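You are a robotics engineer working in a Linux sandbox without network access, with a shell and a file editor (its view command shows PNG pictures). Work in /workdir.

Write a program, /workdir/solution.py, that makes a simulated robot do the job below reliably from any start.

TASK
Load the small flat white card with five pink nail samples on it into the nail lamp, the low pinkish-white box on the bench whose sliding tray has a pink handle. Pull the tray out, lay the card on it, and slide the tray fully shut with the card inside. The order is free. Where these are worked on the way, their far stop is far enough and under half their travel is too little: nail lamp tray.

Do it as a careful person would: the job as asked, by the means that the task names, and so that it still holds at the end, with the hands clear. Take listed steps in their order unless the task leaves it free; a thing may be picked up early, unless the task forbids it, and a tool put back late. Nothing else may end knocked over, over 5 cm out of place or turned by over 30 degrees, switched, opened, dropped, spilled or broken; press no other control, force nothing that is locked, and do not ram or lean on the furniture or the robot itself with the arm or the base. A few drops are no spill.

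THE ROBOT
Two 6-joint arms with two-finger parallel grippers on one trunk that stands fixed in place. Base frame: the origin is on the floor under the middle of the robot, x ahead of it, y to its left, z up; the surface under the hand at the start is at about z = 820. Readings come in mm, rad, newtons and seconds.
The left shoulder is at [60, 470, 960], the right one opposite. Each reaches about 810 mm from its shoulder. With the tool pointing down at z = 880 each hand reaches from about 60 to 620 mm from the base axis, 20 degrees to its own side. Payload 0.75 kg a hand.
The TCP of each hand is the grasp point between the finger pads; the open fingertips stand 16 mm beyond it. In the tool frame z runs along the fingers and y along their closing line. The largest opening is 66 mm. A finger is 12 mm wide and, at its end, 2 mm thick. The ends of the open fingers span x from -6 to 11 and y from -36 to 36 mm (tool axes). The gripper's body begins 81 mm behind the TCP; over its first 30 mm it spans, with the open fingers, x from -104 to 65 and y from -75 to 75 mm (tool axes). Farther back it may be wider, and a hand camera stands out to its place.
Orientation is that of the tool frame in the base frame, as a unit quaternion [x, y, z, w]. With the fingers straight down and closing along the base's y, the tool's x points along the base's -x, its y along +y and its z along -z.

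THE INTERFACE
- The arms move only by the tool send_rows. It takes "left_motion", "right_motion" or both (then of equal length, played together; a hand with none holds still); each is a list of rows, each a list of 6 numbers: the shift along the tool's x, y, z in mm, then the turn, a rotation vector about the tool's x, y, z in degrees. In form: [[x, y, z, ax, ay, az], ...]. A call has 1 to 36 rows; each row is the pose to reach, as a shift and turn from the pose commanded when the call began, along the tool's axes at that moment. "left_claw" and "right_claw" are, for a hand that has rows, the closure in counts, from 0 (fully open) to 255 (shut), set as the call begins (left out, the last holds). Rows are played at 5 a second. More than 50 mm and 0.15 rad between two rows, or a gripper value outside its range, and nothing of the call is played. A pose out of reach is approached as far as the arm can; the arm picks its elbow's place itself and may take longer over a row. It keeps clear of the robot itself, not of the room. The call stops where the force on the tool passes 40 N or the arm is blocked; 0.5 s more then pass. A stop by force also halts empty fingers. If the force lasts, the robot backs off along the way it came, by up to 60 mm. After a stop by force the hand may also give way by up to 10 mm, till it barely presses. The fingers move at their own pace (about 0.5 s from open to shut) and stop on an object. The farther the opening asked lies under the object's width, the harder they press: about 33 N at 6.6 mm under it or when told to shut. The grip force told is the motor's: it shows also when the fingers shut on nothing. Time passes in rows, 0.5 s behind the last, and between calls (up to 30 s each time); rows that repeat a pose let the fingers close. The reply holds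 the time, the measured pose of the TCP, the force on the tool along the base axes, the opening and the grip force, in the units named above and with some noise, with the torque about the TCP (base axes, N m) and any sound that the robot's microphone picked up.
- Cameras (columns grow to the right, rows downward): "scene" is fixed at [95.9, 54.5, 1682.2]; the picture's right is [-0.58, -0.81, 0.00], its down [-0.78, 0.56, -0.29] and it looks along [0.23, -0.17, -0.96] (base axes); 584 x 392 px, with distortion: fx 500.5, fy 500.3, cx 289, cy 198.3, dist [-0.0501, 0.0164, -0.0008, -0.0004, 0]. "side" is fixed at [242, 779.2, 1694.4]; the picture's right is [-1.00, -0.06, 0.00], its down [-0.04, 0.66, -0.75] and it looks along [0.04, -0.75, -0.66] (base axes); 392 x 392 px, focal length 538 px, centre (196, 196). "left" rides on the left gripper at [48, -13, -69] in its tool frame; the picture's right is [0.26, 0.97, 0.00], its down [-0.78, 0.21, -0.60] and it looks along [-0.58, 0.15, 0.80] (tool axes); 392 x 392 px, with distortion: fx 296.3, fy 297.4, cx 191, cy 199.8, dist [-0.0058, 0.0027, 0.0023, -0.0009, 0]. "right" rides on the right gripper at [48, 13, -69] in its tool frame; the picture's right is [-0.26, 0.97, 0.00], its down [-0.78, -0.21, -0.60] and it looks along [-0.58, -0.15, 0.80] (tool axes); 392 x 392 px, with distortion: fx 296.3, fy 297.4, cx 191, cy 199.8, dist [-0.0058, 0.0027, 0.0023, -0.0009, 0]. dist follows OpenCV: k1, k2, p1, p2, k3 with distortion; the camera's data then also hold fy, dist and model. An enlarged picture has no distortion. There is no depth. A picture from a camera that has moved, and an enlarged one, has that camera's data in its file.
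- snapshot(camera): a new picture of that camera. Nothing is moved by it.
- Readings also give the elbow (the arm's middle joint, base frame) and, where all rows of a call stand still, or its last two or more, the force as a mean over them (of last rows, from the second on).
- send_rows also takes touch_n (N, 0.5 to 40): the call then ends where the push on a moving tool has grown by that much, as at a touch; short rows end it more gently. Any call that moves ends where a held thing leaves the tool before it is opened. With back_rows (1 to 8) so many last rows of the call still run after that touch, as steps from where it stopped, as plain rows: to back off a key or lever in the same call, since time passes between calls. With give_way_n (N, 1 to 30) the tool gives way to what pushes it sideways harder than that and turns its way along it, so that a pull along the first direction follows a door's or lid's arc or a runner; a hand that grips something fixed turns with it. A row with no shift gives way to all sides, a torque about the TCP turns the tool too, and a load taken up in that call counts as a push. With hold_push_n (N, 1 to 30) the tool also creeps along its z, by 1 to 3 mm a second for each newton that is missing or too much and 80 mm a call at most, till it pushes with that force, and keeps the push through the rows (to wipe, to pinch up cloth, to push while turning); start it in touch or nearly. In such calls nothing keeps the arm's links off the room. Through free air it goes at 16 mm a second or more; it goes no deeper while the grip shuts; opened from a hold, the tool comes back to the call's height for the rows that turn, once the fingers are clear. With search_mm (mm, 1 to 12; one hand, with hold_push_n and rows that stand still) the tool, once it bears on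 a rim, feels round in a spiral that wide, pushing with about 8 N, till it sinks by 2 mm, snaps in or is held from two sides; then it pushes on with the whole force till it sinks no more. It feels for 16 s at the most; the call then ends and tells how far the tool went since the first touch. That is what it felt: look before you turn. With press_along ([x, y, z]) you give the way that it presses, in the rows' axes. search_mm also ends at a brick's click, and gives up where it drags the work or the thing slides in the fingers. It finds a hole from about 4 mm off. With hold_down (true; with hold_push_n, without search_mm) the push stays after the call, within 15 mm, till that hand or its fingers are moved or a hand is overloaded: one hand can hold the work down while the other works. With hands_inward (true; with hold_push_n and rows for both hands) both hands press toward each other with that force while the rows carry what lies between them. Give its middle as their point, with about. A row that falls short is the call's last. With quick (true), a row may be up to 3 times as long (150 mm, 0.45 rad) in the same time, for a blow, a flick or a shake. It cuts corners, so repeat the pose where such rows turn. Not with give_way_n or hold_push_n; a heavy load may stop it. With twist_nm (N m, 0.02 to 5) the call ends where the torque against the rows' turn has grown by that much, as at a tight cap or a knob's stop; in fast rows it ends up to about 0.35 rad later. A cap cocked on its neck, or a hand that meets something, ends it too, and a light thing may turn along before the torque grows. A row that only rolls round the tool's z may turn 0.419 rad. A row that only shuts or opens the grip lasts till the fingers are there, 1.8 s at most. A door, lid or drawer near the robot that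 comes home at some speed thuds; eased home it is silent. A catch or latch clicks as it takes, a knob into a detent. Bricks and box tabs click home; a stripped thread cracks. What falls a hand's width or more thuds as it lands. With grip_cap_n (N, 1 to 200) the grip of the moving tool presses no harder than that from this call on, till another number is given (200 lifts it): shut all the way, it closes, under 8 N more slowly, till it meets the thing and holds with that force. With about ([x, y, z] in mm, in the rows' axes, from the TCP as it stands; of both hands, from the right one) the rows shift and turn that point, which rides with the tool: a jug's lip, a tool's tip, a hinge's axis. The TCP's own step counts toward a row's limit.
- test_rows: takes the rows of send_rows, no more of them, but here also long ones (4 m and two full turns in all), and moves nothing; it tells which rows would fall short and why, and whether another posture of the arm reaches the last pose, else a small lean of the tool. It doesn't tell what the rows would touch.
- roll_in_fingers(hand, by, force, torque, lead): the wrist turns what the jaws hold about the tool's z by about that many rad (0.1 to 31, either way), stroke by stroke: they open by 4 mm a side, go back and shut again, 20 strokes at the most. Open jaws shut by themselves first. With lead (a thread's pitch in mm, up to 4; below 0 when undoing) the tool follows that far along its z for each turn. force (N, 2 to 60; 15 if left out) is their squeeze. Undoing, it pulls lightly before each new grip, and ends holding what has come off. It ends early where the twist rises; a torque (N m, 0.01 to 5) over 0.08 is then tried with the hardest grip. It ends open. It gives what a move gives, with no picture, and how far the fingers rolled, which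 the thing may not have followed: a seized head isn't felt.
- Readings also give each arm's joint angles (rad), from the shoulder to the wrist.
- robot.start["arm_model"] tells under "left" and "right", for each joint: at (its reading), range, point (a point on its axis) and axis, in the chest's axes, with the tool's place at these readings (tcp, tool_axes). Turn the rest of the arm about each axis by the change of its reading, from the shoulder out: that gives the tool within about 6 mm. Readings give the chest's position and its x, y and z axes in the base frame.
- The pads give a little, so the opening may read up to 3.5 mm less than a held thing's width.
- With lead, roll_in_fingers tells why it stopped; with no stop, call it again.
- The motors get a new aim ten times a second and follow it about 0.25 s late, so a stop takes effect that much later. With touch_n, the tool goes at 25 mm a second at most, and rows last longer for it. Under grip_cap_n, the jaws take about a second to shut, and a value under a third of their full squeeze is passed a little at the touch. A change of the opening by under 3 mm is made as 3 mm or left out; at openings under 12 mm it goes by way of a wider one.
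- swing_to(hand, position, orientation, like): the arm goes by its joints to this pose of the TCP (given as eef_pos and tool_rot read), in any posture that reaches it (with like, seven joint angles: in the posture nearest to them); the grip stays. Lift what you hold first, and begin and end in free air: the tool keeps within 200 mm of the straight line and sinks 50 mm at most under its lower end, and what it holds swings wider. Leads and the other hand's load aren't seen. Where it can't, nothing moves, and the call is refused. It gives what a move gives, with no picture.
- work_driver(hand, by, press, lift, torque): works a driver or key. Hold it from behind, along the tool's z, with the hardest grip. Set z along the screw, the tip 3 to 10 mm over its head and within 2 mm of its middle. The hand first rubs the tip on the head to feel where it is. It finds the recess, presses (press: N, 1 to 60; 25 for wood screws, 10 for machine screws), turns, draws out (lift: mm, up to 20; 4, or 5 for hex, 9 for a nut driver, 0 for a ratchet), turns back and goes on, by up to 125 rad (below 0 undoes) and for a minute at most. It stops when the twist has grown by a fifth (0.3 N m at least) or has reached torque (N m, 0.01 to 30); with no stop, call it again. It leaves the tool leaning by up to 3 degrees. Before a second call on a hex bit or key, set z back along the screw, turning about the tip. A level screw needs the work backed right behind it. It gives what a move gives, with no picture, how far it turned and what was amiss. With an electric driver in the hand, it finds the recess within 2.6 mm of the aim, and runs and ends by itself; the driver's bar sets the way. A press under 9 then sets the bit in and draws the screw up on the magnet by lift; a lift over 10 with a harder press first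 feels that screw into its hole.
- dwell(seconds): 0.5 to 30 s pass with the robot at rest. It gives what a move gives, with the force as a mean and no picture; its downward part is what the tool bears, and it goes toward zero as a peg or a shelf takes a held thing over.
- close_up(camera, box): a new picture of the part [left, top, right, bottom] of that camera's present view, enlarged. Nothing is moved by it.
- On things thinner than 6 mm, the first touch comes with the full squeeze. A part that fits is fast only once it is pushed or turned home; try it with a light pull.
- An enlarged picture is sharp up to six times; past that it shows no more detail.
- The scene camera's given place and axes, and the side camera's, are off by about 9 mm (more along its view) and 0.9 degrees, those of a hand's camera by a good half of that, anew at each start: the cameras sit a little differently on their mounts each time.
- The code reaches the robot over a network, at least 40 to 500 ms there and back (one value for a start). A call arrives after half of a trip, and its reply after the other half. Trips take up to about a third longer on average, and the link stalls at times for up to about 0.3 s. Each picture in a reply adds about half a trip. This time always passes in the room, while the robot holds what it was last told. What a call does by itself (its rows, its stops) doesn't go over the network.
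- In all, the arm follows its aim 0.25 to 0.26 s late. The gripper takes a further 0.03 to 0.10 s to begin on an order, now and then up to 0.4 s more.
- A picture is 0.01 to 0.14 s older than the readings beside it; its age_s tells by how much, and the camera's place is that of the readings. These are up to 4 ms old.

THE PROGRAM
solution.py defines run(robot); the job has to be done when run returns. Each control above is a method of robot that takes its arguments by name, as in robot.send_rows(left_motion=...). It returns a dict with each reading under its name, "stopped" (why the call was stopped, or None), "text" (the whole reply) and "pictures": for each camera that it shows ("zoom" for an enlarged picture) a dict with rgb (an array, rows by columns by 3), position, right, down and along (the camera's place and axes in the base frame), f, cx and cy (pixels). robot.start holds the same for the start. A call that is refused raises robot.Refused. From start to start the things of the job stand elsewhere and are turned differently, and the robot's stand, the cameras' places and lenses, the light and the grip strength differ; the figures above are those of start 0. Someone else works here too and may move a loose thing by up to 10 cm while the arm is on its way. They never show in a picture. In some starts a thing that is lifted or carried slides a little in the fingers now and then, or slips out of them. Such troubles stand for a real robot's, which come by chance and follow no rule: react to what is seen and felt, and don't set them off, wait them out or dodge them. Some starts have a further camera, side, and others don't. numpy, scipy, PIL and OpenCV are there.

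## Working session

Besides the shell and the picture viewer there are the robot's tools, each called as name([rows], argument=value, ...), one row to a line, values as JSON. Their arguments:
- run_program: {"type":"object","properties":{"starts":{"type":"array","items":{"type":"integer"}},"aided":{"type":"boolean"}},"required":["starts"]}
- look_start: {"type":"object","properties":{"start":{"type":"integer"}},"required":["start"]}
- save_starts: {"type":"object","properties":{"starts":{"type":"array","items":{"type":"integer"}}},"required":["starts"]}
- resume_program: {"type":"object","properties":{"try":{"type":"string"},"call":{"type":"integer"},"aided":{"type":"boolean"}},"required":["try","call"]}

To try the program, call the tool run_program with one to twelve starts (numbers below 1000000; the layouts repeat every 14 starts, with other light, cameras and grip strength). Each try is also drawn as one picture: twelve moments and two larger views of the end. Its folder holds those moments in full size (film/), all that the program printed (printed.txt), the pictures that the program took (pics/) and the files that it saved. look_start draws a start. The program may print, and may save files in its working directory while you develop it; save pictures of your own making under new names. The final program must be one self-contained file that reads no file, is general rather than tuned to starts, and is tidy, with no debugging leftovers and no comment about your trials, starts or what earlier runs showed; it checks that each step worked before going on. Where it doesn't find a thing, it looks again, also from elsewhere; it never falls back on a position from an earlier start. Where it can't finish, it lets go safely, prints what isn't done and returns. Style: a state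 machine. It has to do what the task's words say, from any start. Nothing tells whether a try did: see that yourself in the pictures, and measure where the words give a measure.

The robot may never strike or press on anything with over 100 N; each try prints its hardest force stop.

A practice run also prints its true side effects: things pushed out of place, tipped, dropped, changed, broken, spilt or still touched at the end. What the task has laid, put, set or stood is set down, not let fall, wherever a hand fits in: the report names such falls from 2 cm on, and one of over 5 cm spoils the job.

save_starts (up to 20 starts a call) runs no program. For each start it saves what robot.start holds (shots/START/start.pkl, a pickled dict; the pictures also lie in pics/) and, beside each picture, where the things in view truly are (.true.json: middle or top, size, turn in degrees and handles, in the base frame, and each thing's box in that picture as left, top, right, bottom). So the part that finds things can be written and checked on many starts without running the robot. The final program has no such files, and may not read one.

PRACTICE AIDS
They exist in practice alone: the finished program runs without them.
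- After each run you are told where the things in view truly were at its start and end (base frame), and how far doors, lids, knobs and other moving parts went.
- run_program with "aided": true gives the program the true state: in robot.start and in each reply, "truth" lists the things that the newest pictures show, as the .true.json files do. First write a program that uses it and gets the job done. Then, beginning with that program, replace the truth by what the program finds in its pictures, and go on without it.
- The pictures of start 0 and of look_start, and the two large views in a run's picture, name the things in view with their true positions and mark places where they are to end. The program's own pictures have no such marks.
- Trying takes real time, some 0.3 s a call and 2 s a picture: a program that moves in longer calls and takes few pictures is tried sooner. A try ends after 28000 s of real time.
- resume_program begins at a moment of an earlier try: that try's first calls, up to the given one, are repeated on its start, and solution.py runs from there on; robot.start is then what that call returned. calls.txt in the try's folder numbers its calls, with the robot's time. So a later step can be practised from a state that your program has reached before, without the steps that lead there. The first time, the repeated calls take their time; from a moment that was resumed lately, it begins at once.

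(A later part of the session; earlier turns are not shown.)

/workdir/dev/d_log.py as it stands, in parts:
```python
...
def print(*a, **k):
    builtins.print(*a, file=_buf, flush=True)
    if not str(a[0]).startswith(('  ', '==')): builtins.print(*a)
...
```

run_program(starts=[0,2,3,7], aided=true)

```text
start 0: the program ran to its end; ended at 332 s after 234 calls; force stops 0; side effects: none; picture: runs/014_start0/film.png
truly, at the start (base frame, mm): nail lamp tray middle [551.0, 50.0, 831.0], slid to 0.0 (shut 0.0, open 115.0); nail sample card middle [312.0, -202.0, 823.0], turned 63.0 degrees; squeegee middle [360.0, 260.0, 832.0], turned 90.0 degrees; nail lamp start button middle [535.0, 0.0, 909.0], slid to -0.0 (shut 0.0, open 2.0); folded glasses middle [550.0, 230.0, 841.0], turned -82.0 degrees; nail lamp middle [570.0, 50.0, 864.0], turned -90.0 degrees; glass cleaner spray middle [430.0, 425.0, 955.0], turned -30.0 degrees; wax tablet middle [620.0, -220.0, 829.0], turned -90.0 degrees; tap aerator middle [550.0, 380.0, 827.0], turned -90.0 degrees; wax tablet middle [620.0, -280.0, 829.0], turned -90.0 degrees; battery tester middle [545.0, -407.0, 829.0], turned -90.0 degrees; rechargeable battery middle [630.0, -360.0, 845.0], turned -90.0 degrees; mouth guard middle [634.0, 343.0, 826.0], turned -60.0 degrees; wax warmer dial middle [703.0, -210.0, 860.0], turned to 0.0 degrees (shut 0.0, open 160.0); rechargeable battery middle [630.0, -395.0, 845.0], turned -90.0 degrees
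truly, at the end (base frame, mm): nail lamp tray middle [555.0, 49.0, 831.0], slid to 0.0 (shut 0.0, open 115.0); nail sample card middle [555.0, 39.0, 835.0], turned 30.0 degrees; nail lamp bed top [559.0, 49.0, 832.0], turned -90.0 degrees; glass cleaner spray middle [430.0, 425.0, 955.0], turned -30.0 degrees; gel brush middle [360.0, -750.0, 825.0], turned 90.0 degrees; squeegee middle [360.0, 260.0, 832.0], turned 90.0 degrees; battery tester test button middle [545.0, -464.0, 839.0], slid to -0.0 (shut 0.0, open 2.0); battery tester middle [545.0, -407.0, 829.0], turned -90.0 degrees; electric toothbrush button middle [605.0, -550.0, 920.0], slid to -0.0 (shut 0.0, open 2.0)
truly, parts that move: nail lamp tray slides from 0 (shut) to 115 (open) mm: 0 at the start, 0 to 115 on the way, 0 at the end; nail lamp start button slides from 0 (shut) to 2 (open) mm: -0 at the start, -0 to -0 on the way, -0 at the end; wax warmer dial turns from 0 (shut) to 160 (open) degrees: 0 at the start, 0 to 0 on the way, 0 at the end; battery tester test button slides from 0 (shut) to 2 (open) mm: -0 at the start, -0 to -0 on the way, -0 at the end; wax warmer lid turns from 0 (shut) to 100 (open) degrees: -0 at the start, -0 to -0 on the way, -0 at the end; dental drawer slides from 0 (shut) to 495 (open) mm: 0 at the start, 0 to 0 on the way, 0 at the end; ultrasonic cleaner start button slides from 0 (shut) to 2 (open) mm: -0 at the start, -0 to -0 on the way, -0 at the end; nails drawer slides from 0 (shut) to 495 (open) mm: 0 at the start, 0 to 0 on the way, 0 at the end
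scenario drag
carry_card: the right arm was stopped
Done: the card is in the lamp and the tray is shut.

start 2: the program ran to its end; ended at 413 s after 258 calls; force stops 0; side effects: none; picture: runs/014_start2/film.png
truly, at the start (base frame, mm): nail lamp tray middle [601.0, 0.0, 831.0], slid to 0.0 (shut 0.0, open 115.0); nail sample card middle [390.0, -181.0, 823.0], turned 175.0 degrees; nail lamp bed top [605.0, 0.0, 832.0], turned -90.0 degrees; squeegee middle [410.0, 210.0, 832.0], turned 90.0 degrees; glass cleaner spray middle [480.0, 375.0, 955.0], turned -30.0 degrees; folded glasses middle [600.0, 180.0, 841.0], turned -82.0 degrees; nail lamp start button middle [585.0, -50.0, 909.0], slid to -0.0 (shut 0.0, open 2.0); nail lamp middle [620.0, 0.0, 864.0], turned -90.0 degrees; tap aerator middle [600.0, 330.0, 827.0], turned -90.0 degrees; mouth guard middle [684.0, 293.0, 826.0], turned -60.0 degrees
truly, at the end (base frame, mm): nail lamp tray middle [598.0, 2.0, 831.0], slid to 0.0 (shut 0.0, open 115.0); nail sample card middle [602.0, -6.0, 835.0], turned -153.0 degrees; glass cleaner spray trigger middle [448.0, 393.0, 1045.0], turned to -0.0 degrees (shut 0.0, open 20.0); glass cleaner spray middle [480.0, 375.0, 955.0], turned -30.0 degrees; squeegee middle [410.0, 210.0, 832.0], turned 90.0 degrees; gel brush middle [410.0, -800.0, 825.0], turned 90.0 degrees
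truly, parts that move: nail lamp tray slides from 0 (shut) to 115 (open) mm: 0 at the start, 0 to 114.6 on the way, 0 at the end; nail lamp start button slides from 0 (shut) to 2 (open) mm: -0 at the start, -0 to -0 on the way, -0 at the end; glass cleaner spray trigger turns from 0 (shut) to 20 (open) degrees: -0 at the start, -0 to -0 on the way, -0 at the end; wax warmer dial turns from 0 (shut) to 160 (open) degrees: 0 at the start, 0 to 0 on the way, 0 at the end; wax warmer lid turns from 0 (shut) to 100 (open) degrees: -0 at the start, -0 to -0 on the way, -0 at the end; ultrasonic cleaner start button slides from 0 (shut) to 2 (open) mm: -0 at the start, -0 to -0 on the way, -0 at the end; battery tester test button slides from 0 (shut) to 2 (open) mm: -0 at the start, -0 to -0 on the way, -0 at the end; batteries drawer slides from 0 (shut) to 495 (open) mm: 0 at the start, 0 to 0 on the way, 0 at the end
scenario blindcard
push_tray: the card is no longer seen in its place
Done: the card is in the lamp and the tray is shut.

start 3: the program ran to its end; ended at 424 s after 303 calls; force stops 0; side effects: none; picture: runs/014_start3/film.png
truly, at the start (base frame, mm): nail lamp tray middle [551.0, 0.0, 831.0], slid to 0.0 (shut 0.0, open 115.0); nail sample card middle [386.0, -213.0, 823.0], turned -135.0 degrees; nail lamp start button middle [535.0, -50.0, 909.0], slid to -0.0 (shut 0.0, open 2.0); glass cleaner spray trigger middle [398.0, 393.0, 1045.0], turned to -0.0 degrees (shut 0.0, open 20.0); battery tester minus spring middle [545.0, -395.0, 829.0], slid to -0.0 (shut 0.0, open 3.0); glass cleaner spray middle [430.0, 375.0, 955.0], turned -30.0 degrees; wax tablet middle [620.0, -270.0, 829.0], turned -90.0 degrees;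 wax tablet middle [620.0, -330.0, 829.0], turned -90.0 degrees; battery tester middle [545.0, -457.0, 829.0], turned -90.0 degrees; rechargeable battery middle [630.0, -410.0, 845.0], turned -90.0 degrees; nail lamp middle [570.0, 0.0, 864.0], turned -90.0 degrees; wax warmer dial middle [703.0, -260.0, 860.0], turned to 0.0 degrees (shut 0.0, open 160.0); rechargeable battery middle [630.0, -445.0, 845.0], turned -90.0 degrees; rechargeable battery middle [630.0, -480.0, 845.0], turned -90.0 degrees; gold ring middle [610.0, 380.0, 823.0], turned -90.0 degrees; dental drawer middle [514.0, -300.0, 656.0], slid to 0.0 (shut 0.0, open 495.0)
truly, at the end (base frame, mm): nail lamp tray middle [551.0, 0.0, 831.0], slid to 0.0 (shut 0.0, open 115.0); nail sample card middle [396.0, -198.0, 823.0], turned -146.0 degrees; glass cleaner spray trigger middle [398.0, 393.0, 1045.0], turned to -0.0 degrees (shut 0.0, open 20.0); glass cleaner spray middle [430.0, 375.0, 955.0], turned -30.0 degrees; squeegee middle [360.0, 210.0, 832.0], turned 90.0 degrees; gel brush middle [360.0, -800.0, 825.0], turned 90.0 degrees; battery tester test button middle [545.0, -514.0, 839.0], slid to -0.0 (shut 0.0, open 2.0); battery tester middle [545.0, -457.0, 829.0], turned -90.0 degrees; electric toothbrush button middle [605.0, -600.0, 920.0], slid to -0.0 (shut 0.0, open 2.0)
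truly, parts that move: nail lamp tray slides from 0 (shut) to 115 (open) mm: 0 at the start, 0 to 0 on the way, 0 at the end; nail lamp start button slides from 0 (shut) to 2 (open) mm: -0 at the start, -0 to -0 on the way, -0 at the end; glass cleaner spray trigger turns from 0 (shut) to 20 (open) degrees: -0 at the start, -0 to -0 on the way, -0 at the end; battery tester minus spring slides from 0 (shut) to 3 (open) mm: -0 at the start, -0 to -0 on the way, -0 at the end; wax warmer dial turns from 0 (shut) to 160 (open) degrees: 0 at the start, 0 to 0 on the way, 0 at the end; dental drawer slides from 0 (shut) to 495 (open) mm: 0 at the start, 0 to 0 on the way, 0 at the end; battery tester test button slides from 0 (shut) to 2 (open) mm: -0 at the start, -0 to -0 on the way, -0 at the end; electric toothbrush button slides from 0 (shut) to 2 (open) mm: -0 at the start, -0 to -0 on the way, -0 at the end
scenario left
Not done: the card is not on the tray.

start 7: the program ran to its end; ended at 892 s after 490 calls; force stops 0; side effects: none; picture: runs/014_start7/film.png
truly, at the start (base frame, mm): nail lamp tray middle [551.0, 50.0, 831.0], slid to 0.0 (shut 0.0, open 115.0); nail sample card middle [271.0, -170.0, 823.0], turned -146.0 degrees; squeegee middle [360.0, 260.0, 832.0], turned 90.0 degrees; nail lamp start button middle [535.0, 0.0, 909.0], slid to -0.0 (shut 0.0, open 2.0); nail lamp middle [570.0, 50.0, 864.0], turned -90.0 degrees; folded glasses middle [550.0, 230.0, 841.0], turned -82.0 degrees; glass cleaner spray middle [430.0, 425.0, 955.0], turned -30.0 degrees
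truly, at the end (base frame, mm): nail lamp tray middle [557.0, 56.0, 831.0], slid to 0.0 (shut 0.0, open 115.0); nail sample card middle [451.0, -73.0, 823.0], turned 179.0 degrees; glass cleaner spray trigger middle [398.0, 443.0, 1045.0], turned to -0.0 degrees (shut 0.0, open 20.0); glass cleaner spray middle [430.0, 425.0, 955.0], turned -30.0 degrees; squeegee middle [360.0, 260.0, 832.0], turned 90.0 degrees; gel brush middle [360.0, -750.0, 825.0], turned 90.0 degrees; battery tester test button middle [545.0, -464.0, 839.0], slid to -0.0 (shut 0.0, open 2.0); electric toothbrush button middle [605.0, -550.0, 920.0], slid to -0.0 (shut 0.0, open 2.0); battery tester middle [545.0, -407.0, 829.0], turned -90.0 degrees; nail gel pot middle [360.0, -850.0, 830.0], turned 90.0 degrees; tap aerator middle [550.0, 380.0, 827.0], turned -90.0 degrees
truly, parts that move: nail lamp tray slides from 0 (shut) to 115 (open) mm: 0 at the start, 0 to 115 on the way, 0 at the end; nail lamp start button slides from 0 (shut) to 2 (open) mm: -0 at the start, -0 to -0 on the way, -0 at the end; battery tester test button slides from 0 (shut) to 2 (open) mm: -0 at the start, -0 to -0 on the way, -0 at the end; electric toothbrush button slides from 0 (shut) to 2 (open) mm: -0 at the start, -0 to -0 on the way, -0 at the end; glass cleaner spray trigger turns from 0 (shut) to 20 (open) degrees: -0 at the start, -0 to -0 on the way, -0 at the end; wax warmer dial turns from 0 (shut) to 160 (open) degrees: 0 at the start, 0 to 0 on the way, 0 at the end; wax warmer lid turns from 0 (shut) to 100 (open) degrees: -0 at the start, -0 to -0 on the way, -0 at the end; dental drawer slides from 0 (shut) to 495 (open) mm: 0 at the start, 0 to 0 on the way, 0 at the end
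scenario edge72
lay_card: dropped on purpose
Not done: the card is not on the tray.
```

```bash
cd /workdir/dev; cat > rep.py <<'EOF'
import sys,re,glob
for d in sys.argv[1:]:
    print('#####',d)
    L=open(d+'/log.txt').read().split('\n')
    low=[l.split()[:3] for l in L if l.startswith('   fit') and 'other' not in l and 0.55<float(l.split()[2])<0.85]
    for l in L:
        if l.startswith('== ') and l.split()[1] in('survey','lay_card') and '|' in l or l.startswith(('   lamp','   grasp','   TEXT','   still')) or (l and not l.startswith(('  ','=='))):
            print(re.sub(r' +',' ',re.sub(r'array|\(|\)|\.0\b|, 864.0|tilt 0|820\. ?','',l))[:120])
    print(' low fits',' '.join(f'{a[3:]}{b[0]}{c}' for a,b,c in low))
EOF
python3 rep.py ../runs/014_start0 ../runs/014_start2 ../runs/014_start7; python3 rep.py ../runs/014_start3 | head -12
```

```text
##### ../runs/014_start0
scenario drag
== survey lamp [570, 50] -90 | tray 0 | card [312, -202, 823] 63 
 lamp [497.8 66.9 ] -1 travel 0 card [ 325.2, -183.2, ], 63 False
 grasp right lean 25 spot [452.8 67.7 832. ] steady_lamp 
== survey tray 115 | card [312, -202, 823] 63 
 lamp [496. 68.4 ] -1.4 travel 114.4 card [ 325.2, -183.2, ], 63 False
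 grasp left lean 42 spot [ 401.2 -119.3 ] approach_card drag_card
== survey tray 115 | card [332, -183, 823] 63 
 lamp [495.9 68.3 ] -1.4 travel 114.4 card [ 345.2, -164.8, ], 62 False
 grasp right lean 25 spot [451.5 69.4 832. ] gauge_tray pick_card
 still_there lamp True ['1.00', '1.00', '1.00']
carry_card: the right arm was stopped
== survey tray 115 | card [416, -108, 823] 31 
 lamp [495.8 68.5 ] -1.5 travel 114.3 card [430.2, -90. , ], 31 False
 grasp right lean 30 spot [451.6 69.6 832. ] gauge_tray pick_card
 still_there lamp True ['1.00', '1.00', '1.00']
== lay_card lamp [568, 51] -90 | tray 115 | card [433, 41, 852] 31 tilt 3
== survey tray 115 | card [436, 36, 835] 31 
 lamp [497.5 64.3 ] 0 travel 114.3 card [451.8, 53.9, 832. ], 31 True
 still_there card True ['0.38', '0.38', '0.38', '0.92', '0.92', '0.92']
== survey tray 0 | card [555, 39, 835] 30 
 lamp [501.7 66.1 ] -1 travel -0.3 card None True
Done: the card is in the lamp and the tray is shut.
 low fits #2H0.83 #4C0.81 #22C0.81 #32C0.82 #51C0.79 #52C0.79 #57C0.61 #61C0.61 #90C0.83 #117H0.81
##### ../runs/014_start2
scenario blindcard
== survey lamp [620, 0] -90 | tray 0 | card [390, -181, 823] 175 
 lamp [534.2 4.6 ] 0.1 travel 0 card [ 396.8, -185.8, ], -3 False
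 grasp right lean 25 spot [489.2 4.6 832. ] steady_lamp 
== survey tray 114.6 | card [390, -181, 823] 175 
 lamp [532.7 6.1 ] -0.1 travel 114.3 card [ 397.1, -187.1, ], -3 False
 grasp right lean 25 spot [488.4 6.2 832. ] gauge_tray pick_card
 still_there lamp True ['1.00', '1.00', '1.00']
== lay_card lamp [618, 1] -90 | tray 114.6 | card [485, -9, 846] -144 tilt 3
== survey tray 114.5 | card [486, -7, 835] -145 
 lamp [533.6 4.5 ] 0.5 travel 114.1 card [490.4, -1.1, 832. ], 38 True
 still_there card False []
push_tray: the card is no longer seen in its place
== survey tray 114.5 | card [512, -23, 835] -143 
 lamp [533.6 4.5 ] 0.5 travel 114 card [517.5, -17. , 832. ], 39 False
 grasp right lean 25 spot [489.6 4.1 832. ] gauge_tray pick_card
== lay_card lamp [619, 1] -90 | tray 114.5 | card [490, -9, 849] -156 tilt 3
== survey tray 114.5 | card [489, -13, 835] -154 
 lamp [533.4 0.9 ] 2.1 travel 113.9 card [493.8, -7.3, 832. ], 28 True
== survey tray 0 | card [602, -6, 835] -153 
 lamp [531.2 2.8 ] 3 travel 0.1 card None True
Done: the card is in the lamp and the tray is shut.
 low fits #74H0.75
##### ../runs/014_start7
scenario edge72
== survey lamp [570, 50] -90 | tray 0 | card [271, -170, 823] -146 
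 lamp [476.2 66.6 ] -1 travel 0 card [ 261.1, -155.2, ], 34 False
 grasp right lean 30 spot [431.2 67.4 832. ] steady_lamp 
== survey tray 114.5 | card [271, -170, 823] -146 
 lamp [474.8 69. ] -1.4 travel 113 card [ 261.1, -155.2, ], 34 False
 grasp right lean 30 spot [430.8 70. 832. ] gauge_tray pick_card
 still_there lamp True ['1.00', '1.00', '1.00']
lay_card: dropped on purpose
== survey tray 114.5 | card [437, -33, 832] -151 tilt 14
 lamp [474.8 68.9 ] -1.3 travel 113.2 card [433.5, -15.9, ], 28 False
 grasp right lean 25 spot [ 380.7 -119.1 ] approach_card drag_card
== survey tray 114.5 | card [451, -73, 823] 179 tilt 180
 lamp [475.7 70. ] -1.5 travel 113.2 card None False
== survey tray 0 | card [451, -73, 823] 179 tilt 180
 lamp [478.9 71.6 ] -2.5 travel -0.1 card None False
== survey tray 115 | card [451, -73, 823] 179 tilt 180
 lamp [477.9 74.2 ] -2.8 travel 113.6 card None False
== survey tray 0 | card [451, -73, 823] 179 tilt 180
 lamp [482.2 76. ] -3.7 travel -0 card None False
Not done: the card is not on the tray.
 low fits #2H0.80 #49C0.84 #59C0.69 #61C0.71 #63C0.70 #104H0.76 #123L0.59 #124L0.61 #136C0.61 #152H0.82 #201L0.57 #202L0.62 #206L0.57 #282L0.59 #283L0.62 #287L0.57 #293C0.59 #310H0.80 #359L0.59 #360L0.61 #364L0.57 #368C0.59
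##### ../runs/014_start3
scenario left
== survey lamp [570, 0] -90 | tray 0 | card [386, -213, 823] -135 
 lamp [487.3 2.6 ] -0.7 travel 0 card [ 389.4, -208.6, ], 45 False
 grasp right lean 15 spot [ 344.3 -235.6 ] approach_card pick_card
== lay_card lamp [570, 0] -90 | tray 0 | card [346, -243, 855] -147 tilt 2
== survey tray 0 | card [345, -246, 823] -147 
 lamp [487.3 2.8 ] -0.8 travel -0 card [ 348.1, -241.7, ], 33 False
 grasp right lean 15 spot [ 394.7 -186. ] approach_card pick_card
== lay_card lamp [570, 0] -90 | tray 0 | card [392, -197, 854] -146 
== survey tray 0 | card [396, -197, 823] -146 
 lamp [487.3 2.6 ] -0.7 travel 0.1 card [ 399. , -192.7, ], 34 False
```

```bash
cd /workdir; ls; ls dev; ls runs; wc -l dev/p*.py; cat dev/build.sh
```

```text
__pycache__
dev
pics
runs
shots
solution.py
start0
summ.py
S.py
an1.py
an2.py
an3.py
an4.py
an5.py
build.sh
d_log.py
d_scen.py
dbg.py
e1.py
e2.py
e3.py
e4.py
e5.py
ed.py
geo.py
kin.py
lib0.py
mkprobe.py
mont.py
old
p1_head.py
p2_vision.py
p3_arm.py
p4_job.py
plot.py
rep.py
scen.py
show.py
t1.py
t2.py
t3.py
t4.py
t5.py
t6.py
t7.py
t8.py
t9.py
v0.py
zoom.py
003_start0
004_start0
005_start0
006_start0
007_start0
008_start0
009_start0
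010_start1
010_start11
010_start8
011_start10
011_start2
011_start27
011_start7
012_start27
013_start1
013_start27
013_start3
014_start0
014_start2
014_start3
014_start7
  113 dev/p1_head.py
  218 dev/p2_vision.py
  288 dev/p3_arm.py
  515 dev/p4_job.py
   15 dev/plot.py
 1149 total
#!/bin/bash
cd /workdir/dev
cat p1_head.py p2_vision.py p3_arm.py p4_job.py > S.py
if [ "$1" = final ]; then cp S.py ../solution.py; else cat S.py d_log.py > ../solution.py; fi
python3 -m py_compile ../solution.py
```

```bash
cd /workdir/dev; cat p4_job.py
```

```text
# ---------------------------------------------------------------- planning

# Points on the open gripper and its camera, in the tool frame.
GRIPPER = np.vstack([finger(sign, OPENING, length) for sign in (-1, 1) for length in (10, 25, 40, 55, 70, 85)]
                    + [list(itertools.product((-45, 0, 45), np.linspace(-75, 75, 5), (-81,))),
                       list(itertools.product((-104, -75), (-25, 0, 25), (-81, -111))),
                       list(itertools.product((65,), (-25, 0, 25), (-65, -81, -96, -111)))])
CARD_RIM = np.array(list(itertools.product(np.linspace(-0.5, 0.5, 5), (-0.5, 0.5), (0.0,)))) * CARD_SIZE
PICK_LEANS = np.radians([15, 20, 25, 30, 35])
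LONGEST_DRAG = 70.0

# A margin is the reach that an arm has to spare, in mm; a mm of room round the gripper counts threefold.
COMFORT, ROOM_WEIGHT, LEAST_MARGIN = 42.0, 3.0, 12.0

# An arm, the tool's pose in the card's frame, and the point to which the card is to go.
Move = namedtuple("Move", "arm tool spot")


def gap(points, size, centre):
    """Least distance from some points to a box."""
    return np.linalg.norm(np.maximum(np.abs(points - centre) - size / 2, 0), axis=1).min()


def first_comfortable(options):
    """Of (margin, choice) in the order of liking, the first with margin enough, or else the best."""
    return max(options, key=lambda option: min(option[0], COMFORT))


def touching(point, yaw, lean):
    """The tool with the lower corner of its fingertips at the height of a point."""
    return raised(tool_pose(point, yaw, lean), TIP_HALF_WIDTH * math.sin(lean))


class Layout:
    """Where the lamp stands and how far its tray is out. Each plan is (margin, choice)."""

    def __init__(self, lamp, travel):
        self.lamp, self.travel = lamp, travel
        self.tray = lamp @ pose((-travel, 0, 0))
        self.is_open = travel > TRAVEL - 10
        self.bed_spot = carry(self.tray, (min(70.0, travel - 44), 0, BED_TOP))

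    def over_bed(self, card):
        return bool(np.all(np.abs((inverse(self.tray) @ card)[:2, 3] - BED_CENTRE[:2]) < BED_SIZE[:2] / 2))

    def well_laid(self, card):
        rim = carry(inverse(self.tray) @ card, CARD_RIM)
        return bool(np.all(np.abs(rim - BED_CENTRE)[:, :2] < BED_SIZE[:2] / 2 + 3))

    def side_of(self, card):
        return math.copysign(1.0, (inverse(self.lamp) @ card)[1, 3])

    def spots_aside(self, side):
        """Places on the bench that are clear of the tray's path."""
        return [carry(self.lamp, (x, side * y, 0)) for y in (190, 240) for x in (-90, -140)]

    def margin(self, arm, tool, card=None):
        """That of a tool pose; a card on the bench has to be clear of the tray as well."""
        gripper = carry(inverse(self.tray) @ tool, GRIPPER)
        gaps = [gap(gripper - (self.travel, 0, 0), LAMP_SIZE, LAMP_CENTRE), gap(gripper, HANDLE_SIZE, HANDLE_CENTRE)]
        if card is not None and card[2, 3] < BENCH_Z + BED_TOP / 2:
            rim = carry(inverse(self.tray) @ raised(card, BED_TOP), CARD_RIM)
            gaps.append(gap(np.vstack([gripper, rim]), BED_SIZE + (30, 0, 0), BED_CENTRE))
        return min(arm.ease(tool), ROOM_WEIGHT * min(gaps))

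    def plan_lay(self, move):
        """The pose in which the card comes to lie, a little to the arm's side of the spot."""
        arm, tool, spot = move
        cards = [flat_pose(*(spot + (0, 10 * arm.outward, 0)), arm.bearing(spot) + turn + math.pi - yaw_of(tool))
                 for turn in np.radians([0, -12, 12, -24, 24])]
        return first_comfortable((self.margin(arm, card @ tool, card), card) for card in cards)

    def plan_carry(self, arms, card, spot):
        """The most upright grasp by the long edges with which an arm takes the card to a spot:
        in the card's middle if that leaves margin, else towards an end."""
        options = []
        for offset in (0.0, -15.0, -26.0, 15.0):
            for lean, arm, yaw in itertools.product(PICK_LEANS, arms, (0.0, math.pi)):
                if math.cos(yaw_of(card) + yaw - arm.bearing(card[:3, 3])) > -0.2:
                    move = Move(arm, touching((offset * math.cos(yaw), 0, 0), yaw, lean), spot)
                    margin = self.margin(arm, card @ move.tool, card)
                    options.append((min(margin, self.plan_lay(move)[0]) if margin > 0 else margin, move))
            if first_comfortable(options)[0] > 2 * LEAST_MARGIN:
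                break
        return first_comfortable(options)

    def plan_drag(self, arms, card):
        """Fingertips on the card, to slide it along the bench to where it is easier to take."""
        spot = self.spots_aside(self.side_of(card))[0]
        top = carry(card, (0, 0, NAIL_Z + NAIL_RADII[2]))
        options = []
        for turn, lean, arm in itertools.product(np.radians([0, -25, 25, -50, 50]), np.radians([25, 35, 42]), arms):
            tool = touching(top, arm.bearing(top) + turn, lean)
            options.append((self.margin(arm, facing(tool, 22)), Move(arm, inverse(card) @ tool, spot)))
        return first_comfortable(options)

    def plan_steadying(self, arm):
        """Fingertips on the lamp's top, well away from its button, with the hand leaning in from
        the side so as to leave the handle to the other."""
        points = [np.array([depth, 75 * arm.outward, LAMP_TOP]) for depth in (65, 85)]
        point = next(point for point in points if np.linalg.norm(point - BUTTON_CENTRE) > 38)
        tools = [self.lamp @ touching(point, -math.radians(62) * arm.outward, lean)
                 for lean in np.radians([35, 40, 45, 50])]
        return first_comfortable((arm.ease(tool), tool) for tool in tools)

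    def plan_pull(self, arm):
        """The tool's pose in the tray's frame for taking the handle by its ends."""
        tools = [tool_pose(HANDLE_CENTRE + (4, 0, -4), 0, lean) for lean in np.radians([35, 40, 45])]
        return first_comfortable((min(arm.ease(self.lamp @ pose((-out, 0, 0)) @ tool) for out in (0, TRAVEL)), tool)
                                 for tool in tools)


# ---------------------------------------------------------------- overview

# A close-up, and a thing's pose as it appears there.
Sighting = namedtuple("Sighting", "view pose")
BARE = 0.3


class Lookout:
    """Tells how things stand, by the fixed cameras or, where they fail, by the raised hands."""

    def __init__(self, robot, arms):
        self.robot, self.arms = robot, arms
        self.cameras = [camera for camera in ("scene", "side") if camera in robot.start["pictures"]]
        self.shut_readings, self.last_seen = {}, {}

    def picture(self, camera):
        return View(self.robot.snapshot(camera=camera)["pictures"][camera])

    def close_up(self, camera, view, points):
        pixels = view.project(points)
        middle, half = (pixels.max(0) + pixels.min(0)) / 2, np.maximum(np.ptp(pixels, axis=0) / 2, 33)
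        half = np.minimum(half, view.size / 2 - 1)
        middle = np.clip(middle, half, view.size - 1 - half)
        frame = [int(edge) for edge in np.r_[middle - half, middle + half]]
        return View(self.robot.close_up(camera=camera, box=frame)["pictures"]["zoom"])

    def watch(self, camera, view, thing):
        """The sighting of a thing anywhere on the bench, or None."""
        self.last_seen.pop((camera, thing.name), None)
        for score, guess in view.search(thing, flat_pose(0, 0, BENCH_Z), WORK_AREA, 4):
            if score > 0.3:
                zoom = self.close_up(camera, view, carry(guess, thing.room))
                fit = zoom.fit(thing.parts, guess, 6.0, 15.0, (0.002, 0.002, 0.1))
                if fit.support < SURE:
                    fit = zoom.find(thing, guess, 12.0)
                if fit.support > SURE:
                    self.last_seen[camera, thing.name] = fit.pose
                    return Sighting(zoom, fit.pose)
        return None

    def look(self, camera, vantage=0):
        """The layout and the sighting of the card as one camera has them, each None if it isn't seen.
        What the camera first reads for the shut tray is its zero from then on."""
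        view = self.picture(camera)
        lamp, card = self.watch(camera, view, LAMP), self.watch(camera, view, CARD)
        travel = lamp and lamp.view.travel(lamp.pose)
        if travel is None:
            return None, card
        zero = self.shut_readings.setdefault((camera, vantage), travel if abs(travel) < 8 else 0.0)
        return Layout(lamp.view.grounded(lamp.pose, BENCH_Z), travel - zero), card

    @staticmethod
    def combine(looks):
        """The first layout that was seen and, placed in it, the first card."""
        layout = next((seen for seen, _ in looks if seen), None)
        for seen, sighting in looks:
            if layout and sighting:
                transfer = layout.lamp @ inverse((seen or layout).lamp)
                on_bed, on_bench = (transfer @ sighting.view.grounded(sighting.pose, BENCH_Z + height)
                                    for height in (BED_TOP, 0.0))
                return layout, on_bed if layout.over_bed(on_bed) else on_bench
        return layout, None

    def look_around(self, loaded):
        """The layout and the card's pose, each None if it isn't found."""
        looks = [self.look(camera) for camera in self.cameras]
        for bearing, arm in itertools.product(np.radians([45, 15]), self.arms):
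            layout, card = self.combine(looks)
            if layout and (card is not None or loaded and not layout.is_open):
                break
            arm.unfold(arm.upright(-bearing * arm.outward, 320.0, 190.0))
            looks.append(self.look(arm.side, bearing))
            arm.park()
        return self.combine(looks)

    def still_there(self, thing, slack):
        """Whether a fixed camera sees a thing, if only in part, where it last saw it."""
        for camera in self.cameras:
            last = self.last_seen.get((camera, thing.name))
            if last is not None:
                zoom = self.close_up(camera, self.picture(camera), carry(last, thing.room))
                fit = best_fit(zoom.fit(thing.parts, last, reach, 15.0, 0.03) for reach in (3.0, 6.0, slack))
                shift = difference(zoom.grounded(last, BENCH_Z), zoom.grounded(fit.pose, BENCH_Z))
                if fit.support > 0.5 and np.linalg.norm(shift[:3]) < slack:
                    return True
        return False

    def bare(self, spots):
        """Those of some spots around which nothing lies, or else the barest."""
        view = self.picture(self.cameras[0])
        clutter = [view.clutter(spot, 65.0) for spot in spots]
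        return [spot for spot, level in zip(spots, clutter) if level <= max(BARE, min(clutter))]


# ---------------------------------------------------------------- the job

STEADYING_FORCE, DRAG_FORCE, HANDLE_GRIP, CARD_GRIP = 12.0, 4.0, 20.0, 10.0
SHUT_ENOUGH, OVERTRAVEL = 1.2, 4.0
CARRY_HEIGHT, SAG_ALLOWANCE = 30.0, 2.0
MAX_SURVEYS, MAX_SEARCHES, MAX_PUSHES, MAX_PICKS = 18, 3, 3, 2


class Job:
    """The state machine. Each state returns the next; all work, and every setback, leads through
    `let_go` back to `survey`, which looks at how things stand and chooses what to do."""

    def __init__(self, robot):
        self.arms = [Arm(robot, "right"), Arm(robot, "left")]
        self.lookout = Lookout(robot, self.arms)
        self.layout = self.card = None
        self.loaded = False
        self.worker = self.work_tray = None  # the arm at the handle, and its state there
        self.move = self.work_card = None  # what is planned for the card, and the state that begins it
        self.error_at_tray = self.target = None
        self.held = None  # the card's pose in the tool frame
        self.engaged = []  # (arm, way out) for each hand that is at its work
        self.doubted = {}
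        self.surveys = self.searches = self.pushes = self.picks = 0

    def run(self):
        state = self.survey
        while state:
            try:
                state = state()
            except Exception as setback:  # whatever has gone wrong, the hands let go safely
                print(f"{state.__name__}: {setback}")
                state = self.report if state == self.let_go else self.let_go

    def confirm(self, thing, place, slack):
        """Make sure that a thing has not been moved. As the arms may only be hiding it, the same
        place is not doubted twice."""
        doubted = self.doubted.get(thing.name)
        if doubted is None or np.linalg.norm((doubted - place)[:3, 3]) > slack:
            if not self.lookout.still_there(thing, slack):
                self.doubted[thing.name] = place
                raise Setback(f"the {thing.name} is no longer seen in its place")

    # Deciding.

    def survey(self):
        self.surveys += 1
        for arm in self.arms:
            arm.park()
        layout, self.card = self.lookout.look_around(self.loaded)
        self.layout = layout
        if layout and (self.card is not None or layout.is_open):
            self.loaded = self.card is not None and layout.well_laid(self.card)
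        if self.surveys >= MAX_SURVEYS:
            return self.report
        if layout and self.loaded:
            return self.choose_shutting
        return self.search if self.card is None else self.choose_move

    def search(self):
        """The lamp or the card is not in sight. Look again; the tray may be hiding the card."""
        self.searches += 1
        is_out = self.layout is not None and self.layout.travel > TRAVEL / 2
        if self.searches > MAX_SEARCHES and not is_out:
            return self.report
        if self.layout is None:
            return self.survey
        return self.move_tray(self.push_tray if is_out else self.take_handle)

    def choose_shutting(self):
        """Push the tray unless it is shut. If that does not help, open it to see what is in the way."""
        if self.layout.travel < SHUT_ENOUGH:
            return self.report
        if self.pushes < MAX_PUSHES:
            return self.move_tray(self.push_tray)
        return self.move_tray(self.take_handle) if 5 < self.layout.travel and not self.layout.is_open else self.report

    def choose_move(self):
        """Carry the card to the tray; else out of the tray's path; else drag it to a better place."""
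        layout, card, arms = self.layout, self.card, self.arms
        opened = layout if layout.is_open else Layout(layout.lamp, TRAVEL)
        margin, self.move = opened.plan_carry(arms, card, opened.bed_spot)
        if not layout.is_open:
            if margin > 2 * LEAST_MARGIN or layout.over_bed(card):
                return self.move_tray(self.take_handle)
            side = layout.side_of(card)
            spots = self.lookout.bare(layout.spots_aside(side) + layout.spots_aside(-side))
            margin, self.move = first_comfortable(layout.plan_carry(arms, card, spot) for spot in spots)
        if margin > LEAST_MARGIN and self.picks < MAX_PICKS:
            self.work_card = self.pick_card
            return self.gauge_tray if layout.is_open else self.approach_card
        if layout.over_bed(card):
            self.loaded = True
            return self.choose_shutting
        margin, self.move = layout.plan_drag(arms, card)
        if margin > LEAST_MARGIN / 2:
            self.work_card = self.drag_card
            return self.approach_card
        if layout.is_open:
            return self.move_tray(self.push_tray)
        print("The card lies where no hand can get at it.")
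        return self.report

    def move_tray(self, work):
        self.work_tray = work
        return self.steady_lamp

    # Working the tray.

    def steady_lamp(self):
        layout = self.layout
        arm, self.worker = first_comfortable(
            (min(layout.plan_steadying(helper)[0], layout.plan_pull(worker)[0]), (helper, worker))
            for helper, worker in itertools.permutations(self.arms))[1]
        touch = layout.plan_steadying(arm)[1]
        marks = pose(carry(layout.lamp, (DISPLAY_CENTRE + BUTTON_CENTRE) / 2), touch[:3, :3])
        arm.register(arm.seek(LAMP, layout.lamp, marks @ pose(matrix=rotation((0, 0.25, 0))), 160), layout.lamp)
        arm.reach(backed(marks, 100), within=6)
        arm.register(arm.sight(LAMP, layout.lamp), layout.lamp)
        arm.grip(SHUT)
        self.engaged.append((arm, (0, 0, 30)))
        arm.reach(raised(touch, 35), GENTLE, within=5)
        arm.reach(raised(touch, 10), GENTLE, within=4)
        arm.hold_down(STEADYING_FORCE)
        if arm.miss(touch) > 15:
            raise Setback("the fingertips are not on the lamp")
        return self.approach_handle

    def approach_handle(self):
        arm, tray = self.worker, self.layout.tray
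        goal = tray @ self.layout.plan_pull(arm)[1]
        arm.register(arm.seek(HANDLE, tray, goal, 125), tray)
        arm.reach(facing(goal, 75), within=5)
        arm.register(arm.sight(HANDLE, tray), tray)
        self.engaged.append((arm, -35 * goal[:3, 2]))
        return self.work_tray

    def take_handle(self):
        arm, tray = self.worker, self.layout.tray
        goal = tray @ self.layout.plan_pull(arm)[1]

        def advance(distances, step):
            for distance in distances:
                arm.reach(backed(goal, distance), step, within=3, tries=1)
                arm.register(arm.sight(HANDLE, tray), tray)
            return (inverse(goal) @ arm.pose)[:3, 3]

        for _ in range(4):
            if abs(advance((50, 35, 24), GENTLE)[1]) < 1.6 and np.linalg.norm(advance((12, 0), SLOW)) < 6:
                arm.grip(SHUT, HANDLE_GRIP)
                if abs(arm.opening - HANDLE_SIZE[1]) < 4:
                    return self.pull_tray
                arm.grip(OPEN)
            arm.reach(backed(goal, 65), GENTLE, tries=1)
        raise Setback("the fingers did not get round the handle")

    def pull_tray(self):
        arm, layout = self.worker, self.layout
        self.pushes = 0
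        start = arm.pose
        for short_of_stop, step in ((12, SLOW), (-3, CREEP)):
            way = max(0.0, TRAVEL - short_of_stop - layout.travel)
            arm.reach(pose(-way * layout.lamp[:3, 0]) @ start, step, within=2, tries=1)
        return self.let_go

    def push_tray(self):
        arm, layout = self.worker, self.layout
        tool = layout.plan_pull(arm)[1]
        leading_corner = TIP - (TIP_HALF_WIDTH, 0, 0)
        tool = pose(HANDLE_CENTRE - (HANDLE_SIZE[0] / 2, 0, 0) - carry(tool, leading_corner)) @ tool
        arm.reach(facing(layout.tray @ tool, 35), GENTLE, within=3, tries=1)
        arm.register(arm.sight(HANDLE, layout.tray), layout.tray)
        arm.grip(SHUT)
        arm.reach(layout.tray @ pose((-6, 0, 0)) @ tool, SLOW, within=3)
        if self.loaded and layout.is_open:
            self.confirm(CARD, self.card, 14.0)
        self.pushes += 1
        for out, step in ((min(12.0, layout.travel), SLOW), (-OVERTRAVEL, CREEP)):
            arm.reach(layout.lamp @ pose((-out, 0, 0)) @ tool, step, within=OVERTRAVEL - 1, tries=2)
        return self.let_go

    # Working the card.

    def gauge_tray(self):
        """The empty hand measures the tray in the posture in which it will lay the card."""
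        layout, (arm, tool, _) = self.layout, self.move
        lay = layout.plan_lay(self.move)[1] @ tool
        handle = pose(carry(layout.tray, HANDLE_CENTRE), lay[:3, :3])
        arm.register(arm.seek(HANDLE, layout.tray, handle, 140), layout.tray)
        arm.reach(facing(handle, 80), within=5)
        arm.register(arm.sight(HANDLE, layout.tray), layout.tray)
        self.error_at_tray = arm.error
        arm.reach(backed(handle, 120))
        return self.approach_card

    def approach_card(self):
        arm, tool, _ = self.move
        self.target = self.card

        def follow(seen, shift_allowed):
            if seen[:3, 0] @ self.target[:3, 0] < 0:
                seen = seen @ flat_pose(0, 0, 0, math.pi)
            before, self.target = self.target, arm.level(seen, self.card[2, 3])
            change = difference(before, self.target)
            if abs(change[5]) > 0.25 or np.linalg.norm(change[:3]) > shift_allowed:
                raise Setback("the card has been moved")

        follow(arm.seek(CARD, self.target, self.target @ tool, 125), 65)
        for distance, shift_allowed in ((75, 20), (45, 10), (22, 5)):
            arm.reach(facing(self.target @ tool, distance), GENTLE, within=5, tries=2)
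            follow(arm.sight(CARD, self.target), shift_allowed)
        self.engaged.append((arm, (0, 0, 25)))
        return self.work_card

    def drag_card(self):
        arm, tool, spot = self.move
        self.picks = 0
        arm.grip(SHUT)
        arm.reach(raised(self.target @ tool, 4), SLOW, within=3.5, tries=2)
        arm.hold_down(DRAG_FORCE)
        way = (spot - self.card[:3, 3]) * (1, 1, 0)
        arm.wipe(way / max(1.0, np.linalg.norm(way) / LONGEST_DRAG), DRAG_FORCE)
        return self.let_go

    def pick_card(self):
        arm, tool, _ = self.move
        self.picks += 1
        arm.reach(raised(self.target @ tool, -2.5), SLOW, within=3.5, tries=2)
        arm.grip(SHUT, CARD_GRIP)
        self.held = inverse(tool)
        self.check_hold()
        arm.reach(raised(self.target @ tool, CARRY_HEIGHT), SLOW, within=6)
        self.check_hold()
        self.picks = 0
        return self.carry_card

    def check_hold(self):
        """Make sure that the card is between the fingers, and measure how it sits there."""
        arm = self.move.arm
        view = arm.look()
        if abs(arm.opening - CARD_SIZE[1]) > 5:
            raise Setback("the card is not between the fingers")
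        guess = arm.pose @ self.held
        fit = view.fit(CARD_PARTS, guess, 5.0, 30.0, 0.1)
        if fit.support < SURE:
            fit = best_fit([fit] + [
                view.fit(CARD_PARTS, guess @ pose((shift, 0, 0), rotation((0, tilt, 0))), 5.0, 30.0, 0.1)
                for shift in (-14, -7, 0, 7, 14) for tilt in (-0.4, -0.2, 0, 0.2, 0.4)])
        if fit.support > 0.5:
            self.held = inverse(arm.pose) @ fit.pose

    def carry_card(self):
        """Carry the card low, so that a slip does no harm, and onto the tray from its side."""
        layout, (arm, tool, spot) = self.layout, self.move
        lifted, self.target = arm.pose, layout.plan_lay(self.move)[1]
        above = raised(self.target @ tool, BENCH_Z + CARRY_HEIGHT - spot[2])
        if layout.is_open and not layout.over_bed(self.card):
            across, side = layout.lamp[:3, 1], layout.side_of(self.card)
            x, y, _ = (inverse(layout.tray) @ self.card)[:3, 3]
            if x < 30 and abs(y) < 120:
                arm.reach(pose((140 * side - y) * across) @ lifted, GENTLE)
            arm.error = self.error_at_tray
            arm.reach(pose(145 * side * across - 15 * layout.lamp[:3, 0]) @ above, GENTLE, within=6)
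            self.check_hold()
            self.confirm(LAMP, layout.lamp, 8.0)
        elif layout.is_open:
            arm.error = self.error_at_tray
        arm.reach(above, GENTLE, within=6)
        self.check_hold()
        return self.lay_card

    def lay_card(self):
        arm, tool, _ = self.move
        goal = self.target @ tool
        rim = carry(goal @ self.held, CARD_RIM)
        shift = self.target[:3, 3] - rim.mean(0)
        shift[2] = SAG_ALLOWANCE + max(0.0, self.target[2, 3] - rim[:, 2].min())
        arm.reach(pose(shift) @ goal, SLOW, within=5, tries=2)
        self.held = None
        return self.let_go

    # Ending.

    def let_go(self):
        """Set down what is held, then take the hands off their work, the steadying one last."""
        held, self.held = self.held, None
        if held is not None and abs(self.move.arm.opening - CARD_SIZE[1]) < 5:
            arm = self.move.arm
            card = arm.pose @ held
            arm.send(raised(arm.pose, BENCH_Z + BED_TOP * self.layout.over_bed(card) - card[2, 3]), SLOW)
        while self.engaged:
            arm, way_out = self.engaged.pop()
            arm.leave(way_out)
            arm.park()
        return self.survey if self.surveys < MAX_SURVEYS else self.report

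    def report(self):
        missing = [] if self.loaded else ["the card is not on the tray"]
        if self.layout is None:
            missing.append("the lamp is not in sight")
        elif self.layout.travel >= SHUT_ENOUGH:
            missing.append(f"the tray stands {self.layout.travel:.0f} mm out")
        print(f"Not done: {' and '.join(missing)}." if missing else "Done: the card is in the lamp and the tray is shut.")


def run(robot):
    Job(robot).run()
```

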